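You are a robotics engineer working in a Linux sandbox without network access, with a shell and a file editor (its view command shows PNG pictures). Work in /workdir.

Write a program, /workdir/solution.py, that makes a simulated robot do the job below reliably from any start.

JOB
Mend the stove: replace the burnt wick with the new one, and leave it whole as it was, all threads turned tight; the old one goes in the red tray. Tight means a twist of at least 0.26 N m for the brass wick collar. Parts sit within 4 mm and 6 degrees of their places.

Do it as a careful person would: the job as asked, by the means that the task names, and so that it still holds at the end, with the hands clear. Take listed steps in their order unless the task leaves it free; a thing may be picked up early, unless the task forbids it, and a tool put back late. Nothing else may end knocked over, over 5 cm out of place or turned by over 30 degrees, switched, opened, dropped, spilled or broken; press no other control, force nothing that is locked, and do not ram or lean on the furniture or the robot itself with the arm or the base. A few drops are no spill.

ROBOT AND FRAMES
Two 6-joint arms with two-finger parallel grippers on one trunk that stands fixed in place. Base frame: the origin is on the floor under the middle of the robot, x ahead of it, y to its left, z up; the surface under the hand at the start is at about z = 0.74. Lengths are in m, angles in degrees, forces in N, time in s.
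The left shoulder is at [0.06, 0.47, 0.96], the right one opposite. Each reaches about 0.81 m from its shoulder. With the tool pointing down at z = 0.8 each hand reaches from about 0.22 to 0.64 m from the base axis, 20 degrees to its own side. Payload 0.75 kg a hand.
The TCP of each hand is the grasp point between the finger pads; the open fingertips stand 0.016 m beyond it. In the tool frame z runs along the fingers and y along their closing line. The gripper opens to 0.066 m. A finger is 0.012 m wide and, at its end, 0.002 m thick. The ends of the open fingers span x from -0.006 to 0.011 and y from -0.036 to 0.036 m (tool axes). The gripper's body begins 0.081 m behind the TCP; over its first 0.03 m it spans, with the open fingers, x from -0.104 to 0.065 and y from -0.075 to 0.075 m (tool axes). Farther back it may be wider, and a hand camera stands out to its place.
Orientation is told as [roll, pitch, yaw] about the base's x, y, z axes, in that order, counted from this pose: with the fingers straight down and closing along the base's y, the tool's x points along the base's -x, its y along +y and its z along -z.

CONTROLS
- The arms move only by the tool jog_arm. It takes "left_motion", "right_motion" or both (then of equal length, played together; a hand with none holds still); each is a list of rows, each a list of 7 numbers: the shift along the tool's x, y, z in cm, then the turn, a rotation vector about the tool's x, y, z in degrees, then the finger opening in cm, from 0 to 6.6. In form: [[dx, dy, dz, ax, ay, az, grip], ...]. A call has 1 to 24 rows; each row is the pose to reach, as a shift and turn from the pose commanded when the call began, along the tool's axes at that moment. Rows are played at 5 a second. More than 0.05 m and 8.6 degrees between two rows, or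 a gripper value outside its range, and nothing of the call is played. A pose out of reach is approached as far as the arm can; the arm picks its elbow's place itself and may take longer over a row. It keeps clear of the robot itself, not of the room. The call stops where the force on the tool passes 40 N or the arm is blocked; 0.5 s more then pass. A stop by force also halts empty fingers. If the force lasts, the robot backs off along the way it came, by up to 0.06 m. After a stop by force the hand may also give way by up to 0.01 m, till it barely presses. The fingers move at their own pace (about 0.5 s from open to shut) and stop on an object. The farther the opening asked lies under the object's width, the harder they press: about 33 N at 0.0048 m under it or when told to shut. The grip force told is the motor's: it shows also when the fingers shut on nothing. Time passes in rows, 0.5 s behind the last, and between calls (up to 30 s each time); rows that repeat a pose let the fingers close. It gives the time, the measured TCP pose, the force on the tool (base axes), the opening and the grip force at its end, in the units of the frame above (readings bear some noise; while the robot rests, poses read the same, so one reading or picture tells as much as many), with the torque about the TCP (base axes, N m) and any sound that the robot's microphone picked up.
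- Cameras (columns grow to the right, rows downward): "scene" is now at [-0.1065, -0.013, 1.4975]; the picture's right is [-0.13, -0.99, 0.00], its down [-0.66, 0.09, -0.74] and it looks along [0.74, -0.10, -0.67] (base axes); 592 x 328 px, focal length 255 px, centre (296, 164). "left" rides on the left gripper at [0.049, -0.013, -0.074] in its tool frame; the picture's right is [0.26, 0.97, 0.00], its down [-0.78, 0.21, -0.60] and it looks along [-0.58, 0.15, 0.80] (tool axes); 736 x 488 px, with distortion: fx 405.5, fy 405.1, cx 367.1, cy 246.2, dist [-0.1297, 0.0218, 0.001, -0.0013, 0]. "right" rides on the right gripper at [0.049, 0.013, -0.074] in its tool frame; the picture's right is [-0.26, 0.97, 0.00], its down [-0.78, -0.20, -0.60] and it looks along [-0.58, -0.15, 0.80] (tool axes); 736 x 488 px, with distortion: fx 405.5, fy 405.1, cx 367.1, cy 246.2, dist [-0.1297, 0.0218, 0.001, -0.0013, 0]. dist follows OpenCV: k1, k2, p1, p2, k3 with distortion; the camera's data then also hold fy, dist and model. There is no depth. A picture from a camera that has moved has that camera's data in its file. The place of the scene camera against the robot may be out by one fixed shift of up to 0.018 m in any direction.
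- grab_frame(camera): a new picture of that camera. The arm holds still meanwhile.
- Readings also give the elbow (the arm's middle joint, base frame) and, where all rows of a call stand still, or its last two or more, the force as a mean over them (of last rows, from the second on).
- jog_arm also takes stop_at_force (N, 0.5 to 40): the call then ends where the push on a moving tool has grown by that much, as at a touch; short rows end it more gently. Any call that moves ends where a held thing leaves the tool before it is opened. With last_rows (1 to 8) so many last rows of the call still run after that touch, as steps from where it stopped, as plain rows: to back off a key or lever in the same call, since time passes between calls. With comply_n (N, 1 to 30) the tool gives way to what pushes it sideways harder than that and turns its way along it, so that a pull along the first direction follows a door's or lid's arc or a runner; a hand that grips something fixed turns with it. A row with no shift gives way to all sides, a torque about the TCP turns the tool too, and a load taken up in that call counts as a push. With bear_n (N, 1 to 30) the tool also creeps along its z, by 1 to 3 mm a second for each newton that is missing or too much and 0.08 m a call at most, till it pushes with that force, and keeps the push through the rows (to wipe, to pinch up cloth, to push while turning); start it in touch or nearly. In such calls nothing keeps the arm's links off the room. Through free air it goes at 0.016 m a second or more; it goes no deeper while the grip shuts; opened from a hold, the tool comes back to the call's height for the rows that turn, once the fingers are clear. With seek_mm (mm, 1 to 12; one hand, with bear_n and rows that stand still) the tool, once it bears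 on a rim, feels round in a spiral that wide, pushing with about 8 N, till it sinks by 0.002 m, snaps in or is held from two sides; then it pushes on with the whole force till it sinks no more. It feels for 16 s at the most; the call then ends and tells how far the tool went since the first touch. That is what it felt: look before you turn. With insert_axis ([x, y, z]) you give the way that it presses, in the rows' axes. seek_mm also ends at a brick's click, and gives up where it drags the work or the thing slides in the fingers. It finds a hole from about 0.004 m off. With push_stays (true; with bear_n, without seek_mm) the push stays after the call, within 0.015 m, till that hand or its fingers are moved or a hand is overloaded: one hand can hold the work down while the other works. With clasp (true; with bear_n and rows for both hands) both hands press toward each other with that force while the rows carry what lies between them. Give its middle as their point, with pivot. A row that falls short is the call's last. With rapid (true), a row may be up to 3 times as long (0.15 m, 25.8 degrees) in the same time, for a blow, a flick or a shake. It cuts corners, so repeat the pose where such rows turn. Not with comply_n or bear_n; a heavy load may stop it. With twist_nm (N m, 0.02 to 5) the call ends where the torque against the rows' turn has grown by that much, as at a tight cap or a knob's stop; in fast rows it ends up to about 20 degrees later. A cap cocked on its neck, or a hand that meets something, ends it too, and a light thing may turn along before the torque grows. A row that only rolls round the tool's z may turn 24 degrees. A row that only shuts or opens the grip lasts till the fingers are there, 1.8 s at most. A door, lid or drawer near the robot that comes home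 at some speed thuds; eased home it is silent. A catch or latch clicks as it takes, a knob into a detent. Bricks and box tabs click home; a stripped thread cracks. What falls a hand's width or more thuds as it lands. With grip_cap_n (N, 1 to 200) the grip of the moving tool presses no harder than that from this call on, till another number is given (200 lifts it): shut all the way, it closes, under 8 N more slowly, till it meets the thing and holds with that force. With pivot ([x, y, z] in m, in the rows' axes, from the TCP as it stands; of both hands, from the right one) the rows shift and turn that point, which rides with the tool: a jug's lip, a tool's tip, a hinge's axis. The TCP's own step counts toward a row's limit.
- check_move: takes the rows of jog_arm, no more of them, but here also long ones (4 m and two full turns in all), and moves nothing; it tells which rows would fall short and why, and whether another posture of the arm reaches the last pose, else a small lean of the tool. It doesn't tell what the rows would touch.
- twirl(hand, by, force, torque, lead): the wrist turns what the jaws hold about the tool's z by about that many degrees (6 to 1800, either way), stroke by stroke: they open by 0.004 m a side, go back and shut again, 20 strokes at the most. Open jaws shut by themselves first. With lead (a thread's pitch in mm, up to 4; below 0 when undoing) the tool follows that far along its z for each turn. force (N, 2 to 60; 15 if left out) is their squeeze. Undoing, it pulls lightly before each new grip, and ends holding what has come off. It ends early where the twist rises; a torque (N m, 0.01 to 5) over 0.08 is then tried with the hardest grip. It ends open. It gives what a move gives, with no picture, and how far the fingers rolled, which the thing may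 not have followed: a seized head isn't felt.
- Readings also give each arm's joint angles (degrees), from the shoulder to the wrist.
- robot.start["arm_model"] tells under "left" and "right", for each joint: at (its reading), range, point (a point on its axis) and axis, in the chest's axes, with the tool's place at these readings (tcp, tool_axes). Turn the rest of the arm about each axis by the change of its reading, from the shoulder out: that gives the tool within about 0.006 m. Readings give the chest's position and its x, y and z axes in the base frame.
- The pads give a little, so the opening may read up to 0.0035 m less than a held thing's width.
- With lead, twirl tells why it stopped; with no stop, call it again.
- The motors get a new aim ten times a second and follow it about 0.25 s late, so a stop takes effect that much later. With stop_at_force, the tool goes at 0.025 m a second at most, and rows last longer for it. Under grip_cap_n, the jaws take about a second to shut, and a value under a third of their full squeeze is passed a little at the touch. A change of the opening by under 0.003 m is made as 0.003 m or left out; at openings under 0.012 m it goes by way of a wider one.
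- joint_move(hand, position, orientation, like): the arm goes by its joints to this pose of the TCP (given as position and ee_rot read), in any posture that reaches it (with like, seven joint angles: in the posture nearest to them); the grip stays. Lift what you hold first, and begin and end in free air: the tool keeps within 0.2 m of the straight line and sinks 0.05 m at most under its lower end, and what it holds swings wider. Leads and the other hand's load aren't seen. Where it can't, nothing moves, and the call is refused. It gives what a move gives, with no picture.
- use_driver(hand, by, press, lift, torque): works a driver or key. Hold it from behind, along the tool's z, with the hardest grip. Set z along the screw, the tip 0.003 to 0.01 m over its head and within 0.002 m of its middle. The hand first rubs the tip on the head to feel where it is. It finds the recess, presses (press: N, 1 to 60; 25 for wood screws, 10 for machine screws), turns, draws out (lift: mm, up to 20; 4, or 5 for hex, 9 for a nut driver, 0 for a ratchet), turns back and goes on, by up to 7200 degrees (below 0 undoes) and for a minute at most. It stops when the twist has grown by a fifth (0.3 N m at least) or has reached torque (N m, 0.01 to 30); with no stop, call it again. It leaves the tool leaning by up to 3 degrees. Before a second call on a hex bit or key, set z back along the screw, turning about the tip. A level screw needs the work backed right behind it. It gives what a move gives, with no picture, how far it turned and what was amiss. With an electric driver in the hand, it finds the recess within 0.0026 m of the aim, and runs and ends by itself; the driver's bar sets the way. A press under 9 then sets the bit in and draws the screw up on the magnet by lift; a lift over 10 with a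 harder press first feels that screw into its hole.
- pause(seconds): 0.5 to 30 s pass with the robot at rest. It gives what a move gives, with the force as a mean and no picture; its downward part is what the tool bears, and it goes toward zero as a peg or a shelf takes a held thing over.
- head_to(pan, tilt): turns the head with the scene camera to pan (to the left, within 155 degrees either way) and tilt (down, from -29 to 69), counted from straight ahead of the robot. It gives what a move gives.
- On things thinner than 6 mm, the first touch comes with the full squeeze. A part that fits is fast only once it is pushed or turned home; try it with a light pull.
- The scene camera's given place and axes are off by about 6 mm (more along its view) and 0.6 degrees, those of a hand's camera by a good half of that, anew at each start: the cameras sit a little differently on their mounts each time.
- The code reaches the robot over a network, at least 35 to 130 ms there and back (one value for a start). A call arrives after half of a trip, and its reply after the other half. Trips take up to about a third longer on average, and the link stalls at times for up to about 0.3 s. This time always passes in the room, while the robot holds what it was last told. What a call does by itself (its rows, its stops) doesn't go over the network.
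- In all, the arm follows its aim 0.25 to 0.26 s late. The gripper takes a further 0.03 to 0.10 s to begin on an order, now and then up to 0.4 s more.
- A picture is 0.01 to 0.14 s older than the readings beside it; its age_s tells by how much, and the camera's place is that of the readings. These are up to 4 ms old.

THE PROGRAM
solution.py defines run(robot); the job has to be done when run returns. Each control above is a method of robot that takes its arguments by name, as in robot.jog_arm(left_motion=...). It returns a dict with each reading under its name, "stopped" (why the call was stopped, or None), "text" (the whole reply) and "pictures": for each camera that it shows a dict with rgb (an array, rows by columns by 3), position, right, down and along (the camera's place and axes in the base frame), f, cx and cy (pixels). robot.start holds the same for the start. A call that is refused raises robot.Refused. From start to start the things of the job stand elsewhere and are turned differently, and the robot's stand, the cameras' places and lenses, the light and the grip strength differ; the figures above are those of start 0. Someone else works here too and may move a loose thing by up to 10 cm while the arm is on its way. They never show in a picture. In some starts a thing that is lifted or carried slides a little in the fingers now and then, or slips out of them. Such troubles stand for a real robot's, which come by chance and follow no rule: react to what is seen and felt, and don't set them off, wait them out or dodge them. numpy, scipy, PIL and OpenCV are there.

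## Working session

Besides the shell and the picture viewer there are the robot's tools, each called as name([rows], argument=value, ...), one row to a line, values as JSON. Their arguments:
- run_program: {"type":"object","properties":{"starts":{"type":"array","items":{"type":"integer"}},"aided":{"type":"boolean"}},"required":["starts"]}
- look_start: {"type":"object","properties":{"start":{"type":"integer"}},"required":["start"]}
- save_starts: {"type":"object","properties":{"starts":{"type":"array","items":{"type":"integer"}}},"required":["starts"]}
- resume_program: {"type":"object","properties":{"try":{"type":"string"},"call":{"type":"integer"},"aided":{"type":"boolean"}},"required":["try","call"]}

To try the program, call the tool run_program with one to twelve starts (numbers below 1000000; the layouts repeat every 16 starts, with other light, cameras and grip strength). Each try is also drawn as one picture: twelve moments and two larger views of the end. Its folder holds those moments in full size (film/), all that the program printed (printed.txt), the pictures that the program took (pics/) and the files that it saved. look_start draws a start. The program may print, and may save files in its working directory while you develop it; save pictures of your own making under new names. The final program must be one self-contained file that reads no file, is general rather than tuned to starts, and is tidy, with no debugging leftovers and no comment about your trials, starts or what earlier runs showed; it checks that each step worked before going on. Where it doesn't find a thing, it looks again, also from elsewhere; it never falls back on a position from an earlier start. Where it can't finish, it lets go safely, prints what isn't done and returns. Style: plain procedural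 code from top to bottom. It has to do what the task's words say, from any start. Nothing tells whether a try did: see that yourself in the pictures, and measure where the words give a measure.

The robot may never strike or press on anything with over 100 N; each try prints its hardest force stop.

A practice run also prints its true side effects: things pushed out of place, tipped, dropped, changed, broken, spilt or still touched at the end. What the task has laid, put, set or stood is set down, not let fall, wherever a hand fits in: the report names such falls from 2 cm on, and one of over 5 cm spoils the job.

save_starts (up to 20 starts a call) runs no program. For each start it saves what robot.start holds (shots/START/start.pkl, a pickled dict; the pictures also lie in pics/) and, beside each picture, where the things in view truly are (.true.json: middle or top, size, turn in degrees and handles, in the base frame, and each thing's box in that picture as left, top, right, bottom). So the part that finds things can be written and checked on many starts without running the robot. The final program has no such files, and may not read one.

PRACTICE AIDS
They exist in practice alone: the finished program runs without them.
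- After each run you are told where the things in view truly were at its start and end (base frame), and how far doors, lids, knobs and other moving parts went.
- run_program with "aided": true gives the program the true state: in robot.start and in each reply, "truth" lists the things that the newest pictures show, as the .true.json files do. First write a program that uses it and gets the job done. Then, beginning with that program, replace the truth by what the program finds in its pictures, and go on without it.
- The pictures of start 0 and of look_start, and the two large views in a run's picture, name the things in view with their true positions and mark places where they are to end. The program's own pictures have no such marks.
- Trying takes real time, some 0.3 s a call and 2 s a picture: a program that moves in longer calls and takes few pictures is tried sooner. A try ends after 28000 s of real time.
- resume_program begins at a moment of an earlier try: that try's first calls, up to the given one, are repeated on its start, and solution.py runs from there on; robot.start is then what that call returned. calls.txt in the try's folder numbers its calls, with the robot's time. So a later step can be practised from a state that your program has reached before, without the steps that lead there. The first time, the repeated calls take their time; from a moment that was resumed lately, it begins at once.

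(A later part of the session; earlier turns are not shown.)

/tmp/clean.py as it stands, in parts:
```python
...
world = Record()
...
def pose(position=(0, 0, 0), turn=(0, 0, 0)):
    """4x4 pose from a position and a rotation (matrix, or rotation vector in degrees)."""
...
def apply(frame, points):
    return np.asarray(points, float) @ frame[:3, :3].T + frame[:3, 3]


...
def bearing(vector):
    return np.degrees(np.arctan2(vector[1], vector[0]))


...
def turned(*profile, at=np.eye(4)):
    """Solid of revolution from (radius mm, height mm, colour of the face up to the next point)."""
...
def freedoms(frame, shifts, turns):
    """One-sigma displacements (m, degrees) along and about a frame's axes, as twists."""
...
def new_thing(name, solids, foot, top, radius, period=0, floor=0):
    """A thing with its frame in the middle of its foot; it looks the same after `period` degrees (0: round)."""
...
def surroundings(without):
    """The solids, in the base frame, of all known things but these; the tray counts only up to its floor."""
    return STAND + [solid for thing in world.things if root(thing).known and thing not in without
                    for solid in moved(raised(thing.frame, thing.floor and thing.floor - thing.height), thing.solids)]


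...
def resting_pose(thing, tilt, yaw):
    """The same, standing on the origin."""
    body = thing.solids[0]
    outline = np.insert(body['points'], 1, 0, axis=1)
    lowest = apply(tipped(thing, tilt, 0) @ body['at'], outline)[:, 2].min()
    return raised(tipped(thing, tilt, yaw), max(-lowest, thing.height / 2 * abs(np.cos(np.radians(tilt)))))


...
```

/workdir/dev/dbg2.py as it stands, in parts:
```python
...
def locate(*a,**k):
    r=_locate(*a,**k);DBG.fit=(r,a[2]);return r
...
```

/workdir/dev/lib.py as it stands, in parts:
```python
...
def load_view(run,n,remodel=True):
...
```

View /workdir/pics/m.png

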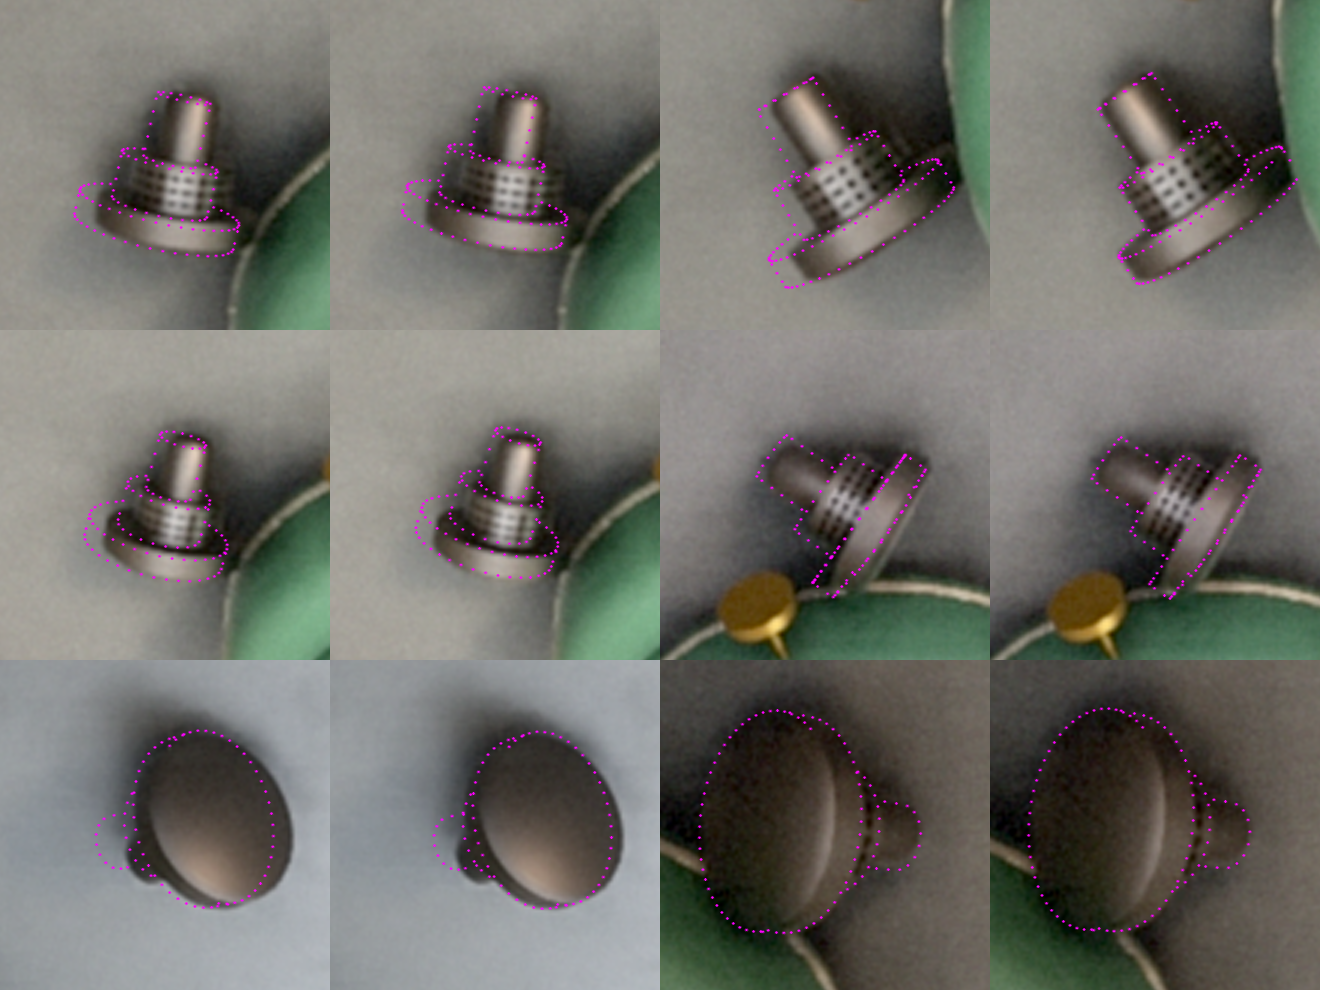

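```bash
cd /workdir && cat > dev/t58.py <<'E'
exec(open('/workdir/dev/lib.py').read())
def model(band,under,step,rim='iron',stem='iron'):
    return new_thing('s',[turned((0,100.3,'iron'),(7.4,100.3,stem),(7.4,118,step),(13.4,118,band),(13.4,131,under),(22.5,131,rim),(22.5,138,'iron'),(12,139.4,'iron'),(0,140))],100.3,140,23).solids
M=[model('black','iron','iron'),model('iron','black','iron'),model('iron','black','black'),model('steel','black','black'),model('steel','black','iron')]
V=[('050_start214',22,-40),('050_start214',23,-40),('050_start214',32,-40),('050_start211',31,41),('050_start211',22,45),('050_start211',30,52),('050_start212',23,168),('050_start212',26,172),('050_start215',51,-137),('050_start215',26,-168)]
for run,n,yaw in V:
    v=load_view(run,n);p=world.spreader
    c=np.array(next(x for k,x in v['truth'].items() if 'spreader' in k)['centre']);out=[]
    for s in M:
        best=None
        for dy,dx in product((-15,0,15),((0,0,0),(0.003,0.003,0),(0.003,-0.003,0),(-0.003,0,0))):
            way=resting_pose(p,63.5,yaw+dy);f=pose(c+dx-apply(way,(0,0,p.height/2)))@way
            r=locate(v,s,f,freedoms(pose(c),(0.003,0.003,0.003),(3,3,8)),surroundings([p]),1)
            if best is None or r['share']>best['share']: best=r
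        out.append(f"{best['share']:.2f}/{best['count']:.0f}/{bearing(best['frame'][:3,2]):.0f}")
    print(run,n,out,flush=True)
E
OMP_NUM_THREADS=1 python dev/t58.py
```

```text
050_start214 22 ['0.31/26/-35', '0.36/30/-35', '0.36/30/-35', '0.36/31/-35', '0.36/30/-35']
050_start214 23 ['0.41/39/-36', '0.35/29/-35', '0.36/30/-34', '0.37/31/-35', '0.37/31/-35']
050_start214 32 ['0.40/34/-35', '0.49/41/-35', '0.49/41/-35', '0.49/41/-35', '0.49/41/-35']
050_start211 31 ['0.36/22/42', '0.34/19/49', '0.34/19/49', '0.37/21/49', '0.37/21/49']
050_start211 22 ['0.53/32/49', '0.52/29/46', '0.52/29/46', '0.52/29/46', '0.52/29/46']
050_start211 30 ['0.76/33/51', '0.84/32/51', '0.84/32/51', '0.77/31/51', '0.77/31/51']
050_start212 23 ['0.62/34/168', '0.65/31/168', '0.65/31/168', '0.57/30/168', '0.57/30/168']
050_start212 26 ['0.77/44/172', '0.80/39/172', '0.80/39/172', '0.73/39/172', '0.73/39/172']
050_start215 51 ['0.36/10/-134', '0.37/10/-136', '0.37/10/-136', '0.40/10/-132', '0.40/10/-132']
050_start215 26 ['0.43/24/-168', '0.40/17/-168', '0.40/17/-168', '0.36/19/-157', '0.36/19/-157']
```

```bash
cd /workdir && ls src src_047 dev | head -120 && cat src/80_job.py
```

```text
dev:
base.py
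ctl.py
cut.sh
dbg.py
dbg2.py
e1.py
e10.py
e11.py
e2.py
e3.py
e4.py
e5.py
e50.py
e51.py
e6.py
e7.py
e8.py
e9.py
ed.py
final_036.py
final_043.py
final_046.py
fing.py
fing2.py
g1.pkl
geo.py
head.py
k1.pkl
kin.py
lib.py
lint.py
mk.sh
mock.py
mont.py
mounts.pkl
o.txt
o0.txt
o1.txt
osum.py
parts.py
r5.py
search_new.txt
search_old.txt
searches.pkl
sheetpics.py
show.py
sim.py
t1.py
t10.py
t11.py
t12.py
t2.py
t20.py
t21.py
t22.py
t23.py
t24.py
t25.py
t26.py
t3.py
t30.py
t31.py
t32.py
t33.py
t34.py
t35.py
t36.py
t37.py
t4.py
t40.py
t41.py
t42.py
t43.py
t44.py
t45.py
t46.py
t47.py
t48.py
t49.py
t5.py
t50.py
t51.py
t52.out
t52.py
t53.py
t53_collar.out
t53_cone.out
t53_new_wick.out
t53_spreader.out
t54.py
t55.py
t56.py
t56_up.out
t57.py
t58.py
t59.py
t6.py
t60.py
t61.py
t62.py
t63.py
t64.py
t65.py
t66.py
t67.py
t68.py
t7.py
t70.py
t71.py
t72.py
t73.py
t74.py
t75.py
t76.py
t77.py
t78.py
t79.py
t8.py
t80.py
# ---------------------------------------------------------------- the collar

WRIST_END = 160     # degrees that the wrist turns either way in a stroke
TIGHT = 0.26        # N m that the collar needs
TWIST = 0.36        # N m that it is given


def collar_height():
    """How far the collar stands above the place where its thread is home."""
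    return world.collar.frame[2, 3] - world.table - world.collar.seat


def over_collar(yaw):
    collar = world.collar
    return hand_pose(apply(collar.frame, (0, 0, collar.top.height - collar.seat)), yaw)


def measure_collar(arm):
    """Measures the tank and the collar each on its own, as the collar has some play on its thread."""
    view, tank, collar = look(arm), world.tank, world.collar
    observe_standing(view, tank)
    collar.on = None
    tank_seen = observe_standing(view, tank, 0.002)
    collar.on = tank
    if not observe(view, collar, 0.002, (2, 2, 0)):
        lose(collar if tank_seen else tank, fallen=bool(tank_seen))
        raise Trouble('the collar is not where it was')
    centre_on_guide(collar)


def grip_collar(arm, wrist):
    """Takes the collar anew, with the wrist's axis on its own and the wrist turned anticlockwise by so much."""
    collar = world.collar
    if arm.held:
        let_go(arm)
    else:
        collar.on, collar.fallen = world.tank, False
        centre_on_guide(collar)
        heading = heading_to(arm, collar.frame[:3, 3])
        go_to_rest(other_arm(arm))
        arm.opening = collar.top.opening
        travel(arm, backed(over_collar(heading), STANDOFF))
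        measure_collar(arm)
        come_in(arm, over_collar(heading))
    roll(arm, wrist - arm.side * arm.aim[5])
    measure_collar(arm)
    move(arm, over_collar(bearing(-tool_at(arm, arm.aim)[:3, 0])))
    settle(arm, 0.001)
    take(arm, collar, collar.top)


def collar_is_free(arm):
    """Pulls lightly on the held collar; it stays up only if it comes without the tank."""
    start, collar, tank = tool(arm), world.collar, world.tank
    move(arm, raised(start, 0.018), step=0.004)
    collar.on, standing = None, tank.frame
    observe(look(arm), tank, (0.002, 0.002, 0.004), (0.5, 0.5, 0))
    free = tool(arm)[2, 3] - start[2, 3] - max(tank.frame[2, 3] - standing[2, 3], 0) > 0.0065
    shift_pile(tank, standing)
    collar.on = tank
    if not free:
        move(arm, start, step=0.004)
    return free


def unscrew_collar(arm):
    """Turns the collar off its thread and lifts it; while it is tight, the hand presses so that the tank stays put."""
    for stroke in range(9):
        grip_collar(arm, -WRIST_END)
        last_turn = collar_height() > THREAD - 0.001 or stroke > 2
        if stroke == 0 and collar_height() < THREAD / 2:
            press(arm, 10)
            roll(arm, 18, step=3)
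            if abs(arm.torque[2]) > 0.4:
                raise GiveUp('the collar does not come loose')
            press(arm, 0)
        roll(arm, WRIST_END - arm.side * arm.aim[5], step=15)
        if last_turn and collar_is_free(arm):
            return lift_off(arm)
    raise GiveUp('the collar does not come off its thread')


def run_collar_down(arm):
    """Turns the collar down its thread till it meets its seat; gives the torque that friction alone showed."""
    friction = []
    for _ in range(8):
        grip_collar(arm, WRIST_END)
        height = collar_height()
        press(arm, 5)
        if not roll(arm, -2 * WRIST_END, step=14 if height > 0.0035 else 7, twist_nm=0.15):
            friction.append(arm.torque[2])
        elif height < 0.0035:
            return np.median(friction) if friction else 0.12
    raise Trouble('the collar does not run down its thread')


def tighten_collar(arm, friction):
    """Tightens the collar in small steps, pressing so that the tank stays put; grips anew where it slips."""
    best = 0
    for count, wrist in enumerate((20, 55, 5, 40, -10)):
        grip_collar(arm, wrist)
        press(arm, 12)
        twists = [0]
        while len(twists) < 14 and twists[-1] > max(twists) - 0.12 and best < TWIST:
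            roll(arm, -2)
            twists.append(arm.torque[2] - friction)
            best = max(best, min(twists[-2:]))
        roll(arm, 2)
        if best >= TWIST - 0.015 * count:
            break
    let_go(arm)
    back_out(arm)
    measure_collar(arm)
    if best < TIGHT + 0.03 or collar_height() > 0.0025:
        raise Trouble(f'the collar is not tight (it took {best:.2f} N m)')


def screw_collar_on(arm):
    for _ in range(5):
        try:
            fit_over(world.collar, world.new_wick)
            tighten_collar(arm, run_collar_down(arm))
            return measure_turn(arm, world.tank)
        except Trouble as trouble:
            print(f'Trying again: {trouble}.')
    raise GiveUp('the collar could not be turned tight')


# ---------------------------------------------------------------- the job

def get_ready():
    """Finds the things, and calibrates the arm that is nearer to the stove."""
    survey()
    rough = world.tank.frame[:3, 3].copy()
    world.worker = nearest_arm(world.tank)
    world.far_edge = rough[0] + 0.17
    calibrate(world.worker)
    world.head_error = np.r_[(world.tank.frame[:3, 3] - rough)[:2], 0]
    for thing in (world.tray, world.new_wick):
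        shift_pile(thing, pose(world.head_error) @ thing.frame)
    for part in [world.spreader, world.collar] + world.covers[1:]:
        choose_park(part)


def put_together():
    """Fits the covers; the upper ones come off again if the chimney has not stayed turned as it was on the tank."""
    w = world
    bring(w.spreader, w.tank)
    fit_over(w.cone, w.spreader)
    for _ in range(3):
        fit_over(w.chimney, w.cone)
        fit_over(w.plate, w.chimney)
        fit_over(w.rest, w.plate)
        true_up(w.rest)
        if abs(stray_turn(w.chimney)) < 5:
            return
        print('Trying again: the chimney has turned on the tank.')
        bring(w.rest)
        bring(w.plate)
    raise GiveUp('the chimney could not be turned as it was')


def mend_stove(to_do):
    """Does the job, striking each stage off the list as it is done."""
    w = world
    get_ready()
    for part in reversed([w.collar] + w.covers):
        bring(part)
    to_do.pop(0)
    bring(w.old_wick, w.tray)
    to_do.pop(0)
    bring(w.new_wick, w.tank)
    to_do.pop(0)
    screw_collar_on(w.worker)
    to_do.pop(0)
    put_together()
    to_do.pop(0)


def stand_back(arm):
    """Leaves what the hand holds on the table, or on its thread, and gets the hand clear."""
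    try:
        if arm.held and arm.held.on is None:
            put_aside(arm)
    except (Trouble, GiveUp) as trouble:
        print(f'While putting a part aside: {trouble}.')
    try:
        if arm.held and arm.held.on is None:
            move(arm, raised(tool(arm), world.table - extent(arm.held, arm.held.frame)[3]), stop_at_force=10)
        if arm.held:
            let_go(arm)
            back_out(arm)
        go_to_rest(arm)
    except (Trouble, GiveUp) as trouble:
        print(f'While standing back: {trouble}.')


def run(robot):
    vars(world).update(robot=robot, table=0.74, far_edge=0.76, head_error=np.zeros(3), parks={}, knocks=0)
    world.arms = {hand: new_arm(robot.start, hand) for hand in ('left', 'right')}
    describe_things()
    to_do = ['taking the stove apart', 'putting the burnt wick in the red tray', 'fitting the new wick',
             'screwing the collar tight', 'putting the stove together']
    try:
        mend_stove(to_do)
    except (Trouble, GiveUp) as trouble:
        print(f'Stopped: {trouble}.')
    for arm in sorted(world.arms.values(), key=lambda arm: arm.held is None):
        stand_back(arm)
    print('Not done: ' + ', '.join(to_do) + '.' if to_do else 'The stove is mended.')
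```

```bash
cd /workdir && diff -r src_047 src; cat src/60_see.py
```

```text
diff -r src_047/65_plan.py src/65_plan.py
6a7
> PUSH = 0.055        # how far a fallen part is pushed where there is no room to take it
202c203
<     """The arm, hold and grip with which to take up a part that is to go to base."""
---
>     """The arm, hold and grip with which to take up a part that is to go to base, or None."""
204,210c205,229
<     pick = plan_pick(part, part.frame, base) or plan_shift(part, list(any_way))[0]
<     if pick is None:
<         part.misses.clear()
<         for thing in (root(part), root(base)):
<             lose(thing, thing.fallen)
<         raise Trouble(f'the {part.name} cannot be taken from where it seems to be to its place')
<     return pick
---
>     return plan_pick(part, part.frame, base) or plan_shift(part, list(any_way))[0]
> 
> 
> def open_ways(arm, part):
>     """Directions in which a part can slide over the table without coming nearer to anything; the best first."""
>     around, scores = obstacles(part)[:, :2], {}
>     for degrees in range(0, 360, 15):
>         path = middle_of(part) + np.outer(np.linspace(0, PUSH, 5), toward(degrees))
>         rooms = cdist(path[:, :2], around).min(1)
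>         if on_table(path[-1]) and rooms.min() > min(rooms[0] - 0.003, part.radius + 0.015):
>             scores[degrees] = rooms[-1] - max(norm((path[-1] - shoulder(arm))[:2]) - 0.5, 0)
>     return [toward(degrees) for degrees in sorted(scores, key=scores.get, reverse=True)]
> 
> 
> def plan_push(arm, part):
>     """Tool poses between which the shut fingers can push a part along the table, from behind; or None."""
>     middle, points, shut = middle_of(part), apply(part.frame, part.points), new_hold(0, 0, 0, margin=-2)
>     for way in open_ways(arm, part) if points[:, 2].min() < world.table + 0.01 else []:
>         for gap, turn, lean, spin in product((0.012, 0.024), (0, -60, 60), (10, 30, 48), (0, 90 * arm.side)):
>             behind = middle + (((points - middle) @ way).min() - gap) * way
>             start = hand_pose((*behind[:2], world.table + 0.022), heading_to(arm, behind) + turn, lean, spin)
>             stops = [pose(share * (gap + PUSH) * way) @ start for share in (0.5, 1)]
>             if has_room(arm, None, shut, start, SPARE) and all(has_room(arm, part, shut, s, SPARE) for s in stops):
>                 return start, stops[-1]
>     return None
diff -r src_047/70_carry.py src/70_carry.py
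106,107c106,133
< def grasp(arm, part, hold, grip):
<     """Goes to the part, measures it from close by and takes hold of it."""
---
> def push_clear(arm, part):
>     """Pushes a fallen part toward the open table, if the shut fingers can get behind it."""
>     plan = plan_push(arm, part)
>     if plan is not None:
>         start, end = plan
>         calibrate(arm)
>         go_to_rest(other_arm(arm))
>         arm.opening = 0
>         travel(arm, backed(start, STANDOFF))
>         lose(part, fallen=True)
>         come_in(arm, start)
>         way = unit((end - start)[:3, 3])
>         move(arm, end, pose(-0.01 * way) @ end, step=0.003)
>         part.frame = pose(PUSH * way) @ part.frame
>         back_out(arm)
> 
> 
> def grasp(part, base):
>     """Goes to a part that is to go to base, measures it from close by and takes hold of it; gives the arm."""
>     pick = choose_pick(part, base)
>     if pick is None:
>         part.misses.clear()
>         if part.fallen:
>             push_clear(nearest_arm(part), part)
>         for thing in (root(part), root(base)):
>             lose(thing, thing.fallen)
>         raise Trouble(f'the {part.name} cannot be taken from where it seems to be to its place')
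>     arm, hold, grip = pick
117a144
>     return arm
260,262c287
<         arm, hold, grip = choose_pick(part, base)
<         grasp(arm, part, hold, grip)
<         lift_off(arm)
---
>         lift_off(grasp(part, base))
336,337c361
<     arm, hold, grip = choose_pick(part, part.guide)
<     grasp(arm, part, hold, grip)
---
>     arm = grasp(part, part.guide)
diff -r src_047/80_job.py src/80_job.py
67c67
<     """Turns the collar off its thread and lifts it; the hand presses at first so that the tank stays put."""
---
>     """Turns the collar off its thread and lifts it; while it is tight, the hand presses so that the tank stays put."""
71c71
<         if stroke == 0:
---
>         if stroke == 0 and collar_height() < THREAD / 2:
# ---------------------------------------------------------------- looking

SEEN = 0.35     # the share of a model's edges that must match for the thing to count as seen
SURE = 0.47     # the same where it was not expected just so
FAINT = 0.27    # and where it is all but certain to be there


def finger_cover(gap):
    """Solids, in the tool's frame, that take in all of the fingers that the hand camera can see."""
    wedge = [(9, -1, 17), (-3, -1, 17), (9, 2.7, 17), (-3, 2.7, 17), (-21, -1, -70), (-21, 30, -70),
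             (20.5, 27, -40), (20.5, -1, -40), (19.5, 30, -70)]
    knuckle = [(x, y, z) for x, z in ((18, -34), (25, -38), (28.5, -45), (27, -53), (18, -70), (5, -70))
               for y in (2, 27)]
    return both_fingers(wedge, 'unknown', gap) + both_fingers(knuckle, 'unknown', gap)


def both_fingers(corners, colour, gap):
    return [hull([(x, side * y, z) for x, y, z in corners], colour, pose((0, side * gap / 2, 0))) for side in (1, -1)]


def look(arm):
    """A picture of the hand camera, with its pose and what hides parts of it."""
    view = prepare(world.robot.grab_frame(camera=arm.name)['pictures'][arm.name])
    view.update(pose=tool(arm) @ arm.mount, cover=moved(inv(arm.mount), finger_cover(arm.gap)))
    return view


def look_from_head(pan, tilt):
    for arm in world.arms.values():
        if not arm.held:
            go_to_rest(arm)
    call('head_to', pan=pan, tilt=tilt)
    picture = world.robot.grab_frame(camera='scene')['pictures']['scene']
    return dict(prepare(picture), pose=pose(world.head_error) @ camera_pose(picture), cover=[])


def viewing_pose(arm, target, distance, lean=0, turn=0, spin=0):
    """A pose within reach, as near as may be to the one asked for, from which the hand camera faces target."""
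    for scale, more in product((1, 0.85, 1.2, 0.7, 1.45), (0, 10, 20, 30, -15, -30, -45)):
        axes = hand_pose((0, 0, 0), heading_to(arm, target) + turn, lean + more, spin)
        camera = axes @ arm.mount
        eye = target - scale * distance * camera[:3, 2]
        goal = pose(eye - camera[:3, 3]) @ axes
        hidden = np.interp(STAND_TOP, (target[2], eye[2]), (target[0], eye[0])) < STAND_FRONT + 0.02
        if not hidden and reachable(arm, goal) and shortfall(arm, posture(arm, goal), OPEN, obstacles(), CLEARANCE) < 0:
            return goal
    return None


def look_at(arm, target, distance, **way):
    arm.opening = OPEN
    goal = viewing_pose(arm, target, distance, **way)
    if goal is None:
        raise Trouble(f'the {arm.name} hand cannot get a view of {np.round(target, 2)}')
    go_to_rest(other_arm(arm))
    travel(arm, goal)
    return look(arm)


def seen_from(view, frame, solids, others):
    """Solids at frame, all that may hide them, and the way up, in the camera's frame."""
    camera = inv(view['pose'])
    return moved(camera @ frame, solids), view['cover'] + moved(camera, others), camera[:3, 2]


def locate(view, solids, frame, free, others=(), tries=3):
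    """Fits solids that lie near frame; `free` are twists in the base frame. Gives the fit, with the new frame."""
    camera = inv(view['pose'])
    turns = free[:, 3:] @ camera[:3, :3].T
    twists = np.c_[free[:, :3] @ camera[:3, :3].T + np.cross(camera[:3, 3], turns), turns]
    result = fit(view, *seen_from(view, frame, solids, others), twists, (camera @ frame)[:3, 3], tries)
    result['frame'] = view['pose'] @ result['motion'] @ camera @ frame
    return result


def surroundings(without):
    """The solids, in the base frame, of all known things but these; the tray counts only up to its floor."""
    return STAND + [solid for thing in world.things if root(thing).known and thing not in without
                    for solid in moved(raised(thing.frame, thing.floor and thing.floor - thing.height), thing.solids)]


def in_sight(view, solids, frame, others):
    return len(visible_edges(view, *seen_from(view, frame, solids, others))[0]) >= 30


def observe(view, thing, shifts, turns, frame=None, least=SEEN):
    """Measures a thing, with what rests on it, near where it should be: True, False, or None if it is hidden."""
    frame = thing.frame if frame is None else frame
    solids, others = pile_solids(thing), surroundings(pile(thing))
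    if not in_sight(view, solids, frame, others):
        return None
    result = locate(view, solids, frame, freedoms(pose(apply(frame, (0, 0, thing.height / 2))), shifts, turns), others)
    if result['share'] < least:
        return False
    shift_pile(thing, result['frame'])
    return True


def flat_on_table(thing):
    return pose((*thing.frame[:2, 3], world.table), (0, 0, bearing(thing.frame[:, 0])))


def observe_standing(view, thing, shift=0.006):
    """Measures a thing that stands flat on the table."""
    return observe(view, thing, (shift, shift, 0.0015), (0.4, 0.4, 3 if thing.period else 0), flat_on_table(thing))


def still_standing(view, thing, shift):
    """The same from a poor angle or from afar, where a shift of a few millimetres is put down to the view."""
    before = thing.frame
    seen = observe_standing(view, thing, shift)
    if norm(thing.frame[:2, 3] - before[:2, 3]) < 0.005:
        shift_pile(thing, before)
    return seen is not False


def is_missing(view, part):
    """Whether a part that is partly covered fails to show where it should."""
    others, free = surroundings([part]), freedoms(pose(middle_of(part)), 0.0015, (1, 1, 2))
    return in_sight(view, part.solids, part.frame, others) and (
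        locate(view, part.solids, part.frame, free, others)['share'] < SEEN + 0.05)


def observe_held(view, arm, room=0.0):
    """Measures how the held part sits in the fingers, where it may have slid or swivelled; tells whether it shows."""
    part, hand, fits = arm.held, tool(arm), []
    slides = [(slide, 0, 2) for slide in (0.006, 0.012, 0.018)]
    swivels = [(0, swivel, 2) for swivel in (-12, 12, -24, 24)]
    for slide, swivel, scale in [(0, 0, 1), (0, 0, 3)] + slides + swivels:
        frame = raised(hand @ pose(turn=(0, swivel, 0)) @ inv(arm.grip), -slide)
        free = freedoms(hand, np.hypot(np.array([0.002, 0.001, 0.002]) * scale, room), np.array([2, 3, 2]) * scale)
        fits.append(locate(view, part.solids, frame, free, surroundings([part])))
        if fits[0]['share'] > SURE + 0.1:
            break
    best = max(fits, key=lambda result: result['share'] + 0.08 * (result is fits[0]))
    shows = best['share'] > (SEEN + 0.05 if best is fits[0] else SURE)
    if shows:
        part.frame = best['frame']
        arm.grip = inv(part.frame) @ hand
    return shows


def is_round(solid):
    return 'points' in solid and norm(solid['at'][:2, 2:]) < 0.005


def best_yaw(view, solids, frame, period, others):
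    """Fits the round ones among solids, then turns them all till their handles, knobs and bars match best."""
    odd, plain = [s for s in solids if not is_round(s)], [s for s in solids if is_round(s)]
    for _ in range(2):
        frame = locate(view, plain, frame, freedoms(frame, 0.003, (1.2, 1.2, 0)), others)['frame']
    others = others + moved(frame, plain)

    def match(yaw):
        points, normals, steps = visible_edges(view, *seen_from(view, spun(frame, yaw), odd, others))
        shown = response(view, 'coarse', project(view, points)[:, None], normals, steps) if len(points) else 0
        return np.sum(np.tanh(shown / 0.2) - 0.2) - abs(yaw) / 60

    return spun(frame, max(np.arange(-period / 2, period / 2, 2.5), key=match))


# ---------------------------------------------------------------- calibrating

def calibrate_mount(arm):
    """Finds the camera's place on the hand from the open fingers, held over bare table."""
    tips = [(x, y, z) for xs, width, z in (((7.9, -1.9), 1.7, 16), ((14.5, -8.6), 15.2, -16))
            for x in xs for y in (0, width)]
    shafts = [(x, y, z) for xs, width, z in (((15.5, -9.6), 16, -14), ((30, -20), 36, -60))
              for x in xs for y in (-1, width)]
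    for spot in islice(free_spots(0.1, [arm], (0.45, arm.side * 0.3)), 3):
        view = look_at(arm, spot.frame[:3, 3], 0.22)
        fits = []
        for depth in (-0.005, 0, 0.005):
            guess = pose((0, 0, depth)) @ inv(arm.mount)
            result = fit(view, moved(guess, both_fingers(tips, 'black', arm.gap)),
                         moved(guess, both_fingers(shafts, 'unknown', arm.gap)), np.array([0, 0, -1.0]),
                         freedoms(np.eye(4), 0.003, 0.3), guess[:3, 3])
            fits.append((result['share'], inv(result['motion'] @ guess)))
        share, mount = max(fits, key=lambda pair: pair[0])
        if share > 0.45:
            arm.mount = mount
            return
    raise GiveUp(f'the {arm.name} camera does not show its fingers')


def solve_calibration(arm, sightings, stove, stove_fixed):
    """Joint offsets, stove pose and camera mount that best explain how the hand camera saw the stove.

    Also gives how far the sightings miss, in their usual errors, and which of them misses most.
    """
    def unpack(x):
        place = pose(stove[:3, 3] + x[9:12], (0, 0, bearing(stove[:, 0]) + x[12]))
        return x[:6], x[6:9], place, arm.mount @ pose(x[13:16], x[16:])

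    def misses(x):
        offsets, shift, place, mount = unpack(x)
        out, drift = [], []
        for angles, seen in sightings:
            frame = pose(shift) @ forward(arm.links, angles + offsets)[0]
            gap, turn = gap_between(frame @ mount @ seen, place)
            out += [gap / 0.0007, turn / (0.2, 0.2, 0.4)]
            drift.append(frame[:3, 3] - forward(arm.links, angles)[0][:3, 3])
        out += [offsets / (0.5, 0.5, 0.5, 3, 3, 3), x[13:] / (0.0004, 0.0004, 0.0015, 0.3, 0.3, 0.3),
                [(place[2, 3] - world.table) / 0.003], x[9:13] / (0.0003, 0.0003, 0.0003, 0.3) * stove_fixed]
        return np.concatenate(out + [np.mean(drift, 0) / 0.004])

    scale = [1] * 6 + [0.003] * 6 + [1] + [0.001] * 3 + [0.3] * 3
    solution = least_squares(misses, np.zeros(19), loss='soft_l1', f_scale=2, x_scale=scale)
    worst = norm(solution.fun[:6 * len(sightings)].reshape(-1, 6), axis=1).argmax()
    return unpack(solution.x), np.sqrt(np.mean(solution.fun ** 2)), worst


def sight_stove(view, first):
    """The stove's pose as an uncalibrated arm sees it, or None."""
    tank = world.tank
    solids, frame, others = pile_solids(tank), tank.frame, surroundings(pile(tank))
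    about = pose(view['pose'][:3, 3])
    wide = np.vstack([freedoms(about, 0.012, 2.5), freedoms(frame, 0, (0, 0, 2))])
    shown, sight = [solid for solid in solids if is_round(solid) or not first], view['pose'][:3, 2]
    fits = [locate(view, shown, pose(depth * sight) @ frame, wide, others, tries=6)
< truncated lines 317-346 >
...stove, stove_fixed)
        shift_pile(tank, stove)
        if len(sightings) >= (3 if stove_fixed else 5):
            if miss < 1.5:
                arm.mount, arm.calibrated = mount, True
                world.table = world.table if stove_fixed else stove[2, 3]
                return
            del sightings[worst]
    raise GiveUp(f'the {arm.name} arm could not be calibrated on the stove')


# ---------------------------------------------------------------- finding

HEAD_VIEWS = (0, 48), (25, 42), (-25, 42), (10, 58)
WORK_AREA = np.array([0.45, 0.0])


def tipped(thing, tilt, yaw):
    """The thing's frame when it is tilted so far toward the heading yaw, with its middle at the origin."""
    return pose(turn=(0, 0, yaw)) @ pose(turn=(0, tilt, 0)) @ pose((0, 0, -thing.height / 2))


def resting_pose(thing, tilt, yaw):
    """The same, standing on the origin."""
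    body = thing.solids[0]
    outline = np.insert(body['points'], 1, 0, axis=1)
    lowest = apply(tipped(thing, tilt, 0) @ body['at'], outline)[:, 2].min()
    return raised(tipped(thing, tilt, yaw), max(-lowest, thing.height / 2 * abs(np.cos(np.radians(tilt)))))


def spins(thing, frames):
    """These frames, each in the turns about its own axis that a search must try for a square or four-barred thing."""
    return [spun(frame, yaw) for frame in frames for yaw in (range(0, 90, 15) if thing.period == 90 else [0])]


def attitudes(thing):
    """The ways in which a thing may rest on the table."""
    ways = [np.eye(4)]
    if thing.fallen:
        lying = min(range(55, 110), key=lambda tilt: apply(resting_pose(thing, tilt, 0), (0, 0, thing.height / 2))[2])
        ways.append(resting_pose(thing, 180, 0))
        ways += [resting_pose(thing, lying, yaw) for yaw in range(0, 360, 20) if thing.height > 0.03]
    return spins(thing, ways)


def on_table(place):
    return STAND_FRONT < place[0] < world.far_edge


def slants(patch, blur):
    """How clearly, and in which direction, each pixel of a patch lies on an edge, whatever its colours."""
    patch = np.asarray(patch, np.float32)
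    sharp, smooth = (cv2.GaussianBlur(patch, (0, 0), sigma) for sigma in (blur, 4))
    down, right = np.gradient(sharp @ OPPONENT.T, axis=(0, 1))
    doubled = ((right + 1j * down) ** 2).sum(2) / (smooth.mean(2) + 0.3 * patch.mean() + 1) ** 2
    doubled /= np.abs(doubled) + 0.002
    return np.dstack([doubled.real, doubled.imag]).astype(np.float32)


def fan(centre, step, count):
    """A square grid of points, `step` apart, that lie round centre on a sphere about the camera."""
    across = unit(np.cross((0, 1, 0), centre))
    offsets = square(count) @ (step * np.array([across, np.cross(unit(centre), across), (0, 0, 0)]))
    angles = norm(offsets, axis=2, keepdims=True) / norm(centre)
    return centre * np.cos(angles) + offsets * np.sinc(angles / np.pi)


def scan(view, model, frames, side, nearer=np.inf):
    """Compares a square of the view with the model's looks at each frame; gives likeness, frame and line of sight.

    Known things hide the view where they are nearer than `nearer`.
    """
    camera = inv(view['pose'])
    step, half = model.size / 14, 18
    centre = apply(camera @ frames[0], model.middle)
    grid = fan(centre, step, half + int(0.7 * side / step))
    pixels = project(view, grid).astype(np.float32)
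    zoom = step * view['focal'][0] / centre[2]
    patch = cv2.remap(cv2.GaussianBlur(view['rgb'], (0, 0), 0.4 * zoom), pixels, None, cv2.INTER_LINEAR,
                      borderMode=cv2.BORDER_REPLICATE)
    rays = (grid / np.maximum(grid[..., 2:], 1e-3))[::2, ::2]
    depths = cast(view['cover'] + moved(camera, model.others), rays.reshape(-1, 3), camera[:3, 2])[0]
    hidden = maximum_filter(depths.reshape(rays.shape[:2]) * norm(rays, axis=2) < nearer, 2)
    hidden = hidden.repeat(2, 0).repeat(2, 1)[:len(grid), :len(grid)]
    seen = slants(patch, 0.8) * (in_picture(view, pixels) & ~hidden)[..., None]
    for frame in frames:
        rays = fan(apply(camera @ frame, model.middle), step, half).reshape(-1, 3)
        depths, colours = cast(moved(camera @ frame, model.solids), rays / rays[:, 2:], camera[:3, 2])
        outline = maximum_filter(np.isfinite(depths).reshape(2 * half + 1, -1), 5).astype(np.float32)
        expected = slants(np.nan_to_num(colours, nan=40).reshape(*outline.shape, 3), np.hypot(0.9, 0.7 / zoom))
        expected *= outline[..., None]
        energy = cv2.matchTemplate((seen ** 2).sum(2), outline, cv2.TM_CCORR) + 0.1 * outline.sum()
        scores = cv2.matchTemplate(seen, expected, cv2.TM_CCORR) / (norm(expected) + 1e-6) / np.sqrt(energy)
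        for row, column in np.argwhere((scores == maximum_filter(scores, 9)) & (scores > 0.15)):
            yield scores[row, column], frame, view['pose'][:3, :3] @ grid[row + half, column + half]


def likeliest(guesses, count):
    return sorted(guesses, key=lambda guess: -guess[0])[:count]


def scattered(guesses, eye, model):
    """The likeliest guesses along each of the few likeliest lines of sight."""
    chosen = []
    for count in (16, 10, 6, 4)[:len(guesses)]:
        sights = np.array([unit(apply(guess[1], model.middle) - eye) for guess in guesses])
        best = max(range(len(guesses)), key=lambda k: guesses[k][0])
        near = norm(sights - sights[best], axis=1) < model.size / norm(guesses[best][1][:3, 3] - eye)
        chosen += likeliest(compress(guesses, near), count)
        guesses = list(compress(guesses, ~near))
        if not guesses:
            break
    return chosen


def guess_on_table(view, thing, model, centre, span):
    """Poses on the table within `span` of centre that look like the thing, with their freedoms."""
    eye, centre, ways = view['pose'][:3, 3], np.r_[centre[:2], world.table], attitudes(thing)
    side, upright, lying, upturned = 0.2 * norm(centre - eye), [], [], []
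    for cell in centre + side * square(int(span / side + 0.5)).reshape(-1, 3):
        shown = in_picture(view, project(view, apply(inv(view['pose']), cell)), -20)
        if shown and any(on_table(cell + (k * side / 2, 0, 0)) for k in (-1, 1)):
            for likeness, frame, sight in scan(view, model, [pose(cell) @ way for way in ways], side):
                middle = apply(frame, model.middle)
                place = eye + sight * (middle[2] - eye[2]) / sight[2]
                if np.abs(place - middle).max() < 0.65 * side and on_table(place):
                    kind = (upright, lying, upturned)[round(tilt_of(frame) / 90)]
                    turns = (1, 1, 6) if kind is upright else (3, 3, 8)
                    free = freedoms(pose(place), (model.size / 12, model.size / 12, 0.003), turns)
                    kind.append((likeness, pose(place - middle) @ frame, free))
    return likeliest(upright, 4) + likeliest(lying, 9) + likeliest(upturned, 4)


def guess_leaning(view, part, model, centre, span):
    """Poses on or against other things within `span` of centre that look like the part, with their freedoms."""
    eye, around, guesses = view['pose'][:3, 3], obstacles(part)[len(STAND_EDGE):], []
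    aim, depth = unit(centre - eye), eye[2] - world.table
    ways = spins(part, [tipped(part, tilt, yaw) for tilt in range(0, 181, 20)
                        for yaw in np.linspace(0, 360, int(18 * np.sin(np.radians(tilt))) + 1, endpoint=False)])
    for distance in np.hypot(depth, norm((centre - eye)[:2]) + span) / 1.12 ** np.arange(10):
        frames = [pose(eye + distance * aim) @ way for way in ways]
        for likeness, frame, sight in scan(view, model, frames, span + model.size, distance - model.size / 3):
            place = eye + sight
            if likeness > 0.25 and place[2] > world.table + 0.01 and cdist([place], around).min() < model.size:
                swing = np.degrees(np.arccos(min(aim @ unit(sight), 1))) * unit(np.cross(aim, sight))
                frame = pose(eye, swing) @ pose(-eye) @ frame
                if overlap(part, frame, around, 0) > -0.015:
                    about = pose(place, view['pose'][:3, :3])
                    guesses.append((likeness, frame, freedoms(about, (model.size / 10, model.size / 10, 0.012), 8)))
    return scattered(guesses, eye, model)


def is_other_wick(thing, frame):
    """Whether a find of one wick is only the other one."""
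    other = {world.old_wick: world.new_wick, world.new_wick: world.old_wick}.get(thing)
    return bool(other) and norm(apply(frame, (0, 0, thing.height / 2)) - middle_of(other)) < 0.03


def ranked(fits):
    return sorted(fits, key=lambda result: -result['share'] - result['likeness'])


def search(view, thing, centre, span):
    """Where a thing may have come to rest within `span` of centre: different fits, the best first."""
    solids = pile_solids(thing)
    top = max((inv(thing.frame) @ other.frame)[2, 3] + other.height for other in pile(thing))
    model = Record(solids=[solid for solid in solids if is_round(solid) or thing.period == 90],
                   others=surroundings(pile(thing)), middle=np.array([0, 0, top / 2]),
                   size=np.hypot(thing.radius, top / 2))
    guesses = guess_on_table(view, thing, model, centre, span)
    if thing.fallen and view['cover']:
        guesses += guess_leaning(view, thing, model, centre, span)
        guesses += [(0.65, seat, freedoms(seat, 0.004, 4)) for seat in spins(thing, [place_on(thing, thing.guide)])]
    results = []
    for result in ranked(dict(locate(view, model.solids, frame, free, model.others, 1), likeness=likeness, free=free)
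                         for likeness, frame, free in guesses):
        ends = [apply(other['frame'], [(0, 0, 0), (0, 0, 0.05)]) for other in [result] + results]
        new = all(norm(other - ends[0], axis=1).max() > 0.01 for other in ends[1:])
        if new and result['count'] > 4 and len(results) < 10 and not is_other_wick(thing, result['frame']):
            results.append(result)
    for result in results:
        if thing.period and any(map(is_round, solids)):
            result['frame'] = best_yaw(view, solids, result['frame'], thing.period, model.others)
        result.update(locate(view, solids, result['frame'], result['free'], model.others))
    least = SURE + 0.05 if view['cover'] and not thing.fallen else SEEN
    return ranked(result for result in results if result['share'] > least and result['count'] > 6)


def survey():
    """Notes roughly where the head camera shows the stove, the tray and the new wick."""
    wanted = [world.tank, world.tray, world.new_wick]
    for pan, tilt in HEAD_VIEWS:
        view = look_from_head(pan, tilt)
        for thing in wanted:
            for result in [] if thing.known else search(view, thing, WORK_AREA, 0.75)[:1]:
                shift_pile(thing, result['frame'])
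                thing.known = True
        if all(thing.known for thing in wanted):
            return
    if not world.tank.known:
        raise GiveUp('the stove is nowhere to be seen')


def triangulate(part, frame, first, second):
    """Fits a part in two views by turns, free to slide along the other's line of sight; gives the last two fits."""
    fits = [dict(frame=frame)]
    for view, other, scale in ((second, first, 3), (first, second, 1.5), (second, first, 1)):
        about = pose(apply(fits[-1]['frame'], (0, 0, part.height / 2)), other['pose'][:3, :3])
        free = freedoms(about, (0.003, 0.003, 0.004 * scale), 2 * scale)
        fits.append(locate(view, part.solids, fits[-1]['frame'], free, surroundings([part])))
    return fits[-2:]


def look_again(arm, part, first, frames):
    """Tries the likely frames of a fallen part, place by place, in a view from another side; gives one or None."""
    middle, last = (0, 0, part.height / 2), part.frame
    for _ in range(3):
        if not frames:
            break
        part.frame, place = frames[0], apply(frames[0], middle)
        turns = (turn for turn in (-50, 50, -25, 25, 0) if viewing_pose(arm, place, 0.26, turn=turn) is not None)
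        views = [look_at(arm, place, 0.26, turn=turn) for turn in islice(turns, 1)]
        part.frame = last
        near = [norm(apply(frame, middle) - place) < 0.07 for frame in frames]
        pairs = [triangulate(part, frame, first, second) for frame in compress(frames, near) for second in views]
        for pair in sorted(pairs, key=lambda pair: -sum(result['evidence'] for result in pair)):
            shares = [result['share'] * (result['count'] > 6) for result in pair]
            if min(shares) > SEEN and sum(shares) > 1 and not is_other_wick(part, pair[1]['frame']):
                return pair[1]['frame']
        frames = list(compress(frames, np.logical_not(near)))
    return None


def note_found(thing, frame):
    """Takes a thing's pose; a part that has landed on its seat or on its foot no longer counts as fallen."""
    alike = [spun(frame, yaw) for yaw in range(0, 360, thing.period or 10)]
    shift_pile(thing, min(alike, key=lambda other: norm(gap_between(thing.frame, other)[1])))
    thing.known = True
    if thing.fallen and is_seated(thing):
        thing.on, thing.fallen = thing.guide, False
        centre_on_guide(thing)
    elif tilt_of(frame) < 4 and abs(frame[2, 3] - world.table) < 0.004:
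        thing.fallen = False


def inspect(thing, place, span, distance):
    """Searches round a place with a hand camera; tells whether the thing is there."""
    place = np.r_[place[:2], max(place[2], world.table + thing.height / 2)]
    for arm in sorted(world.arms.values(), key=lambda arm: norm(place - shoulder(arm)) - 0.25 * arm.calibrated):
        if viewing_pose(arm, place, distance) is not None:
            calibrate(arm)
            view = look_at(arm, place, distance)
            if thing.fallen:
                still_standing(view, world.tank, 0.006)
            frames = [result['frame'] for result in search(view, thing, place, span)]
            frame = look_again(arm, thing, view, frames) if thing.fallen else next(iter(frames), None)
            if frame is not None:
                note_found(thing, frame)
            break
    return thing.known


def find(thing):
    """Looks for a lost thing: round its last place, then with the head, then all over the table."""
    if on_table(middle_of(thing)) and inspect(thing, middle_of(thing), 0.16, 0.32):
        return
    thing.fallen = thing.guide is not None
    for pan, tilt in HEAD_VIEWS[:2]:
        for result in search(look_from_head(pan, tilt), thing, WORK_AREA, 0.75)[:2]:
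            if inspect(thing, result['frame'][:3, 3], 0.06, 0.28):
                return
    x, y, _ = world.tank.frame[:3, 3]
    places = [np.array([ahead, y + aside, 0]) for ahead in np.linspace(STAND_FRONT + 0.07, x + 0.03, 3)
              for aside in np.arange(-3, 4) * 0.19]
    for place in sorted(places, key=lambda place: norm((place - middle_of(thing))[:2])):
        if inspect(thing, place, 0.16, 0.34):
            return
    raise GiveUp(f'the {thing.name} is nowhere to be found')
```

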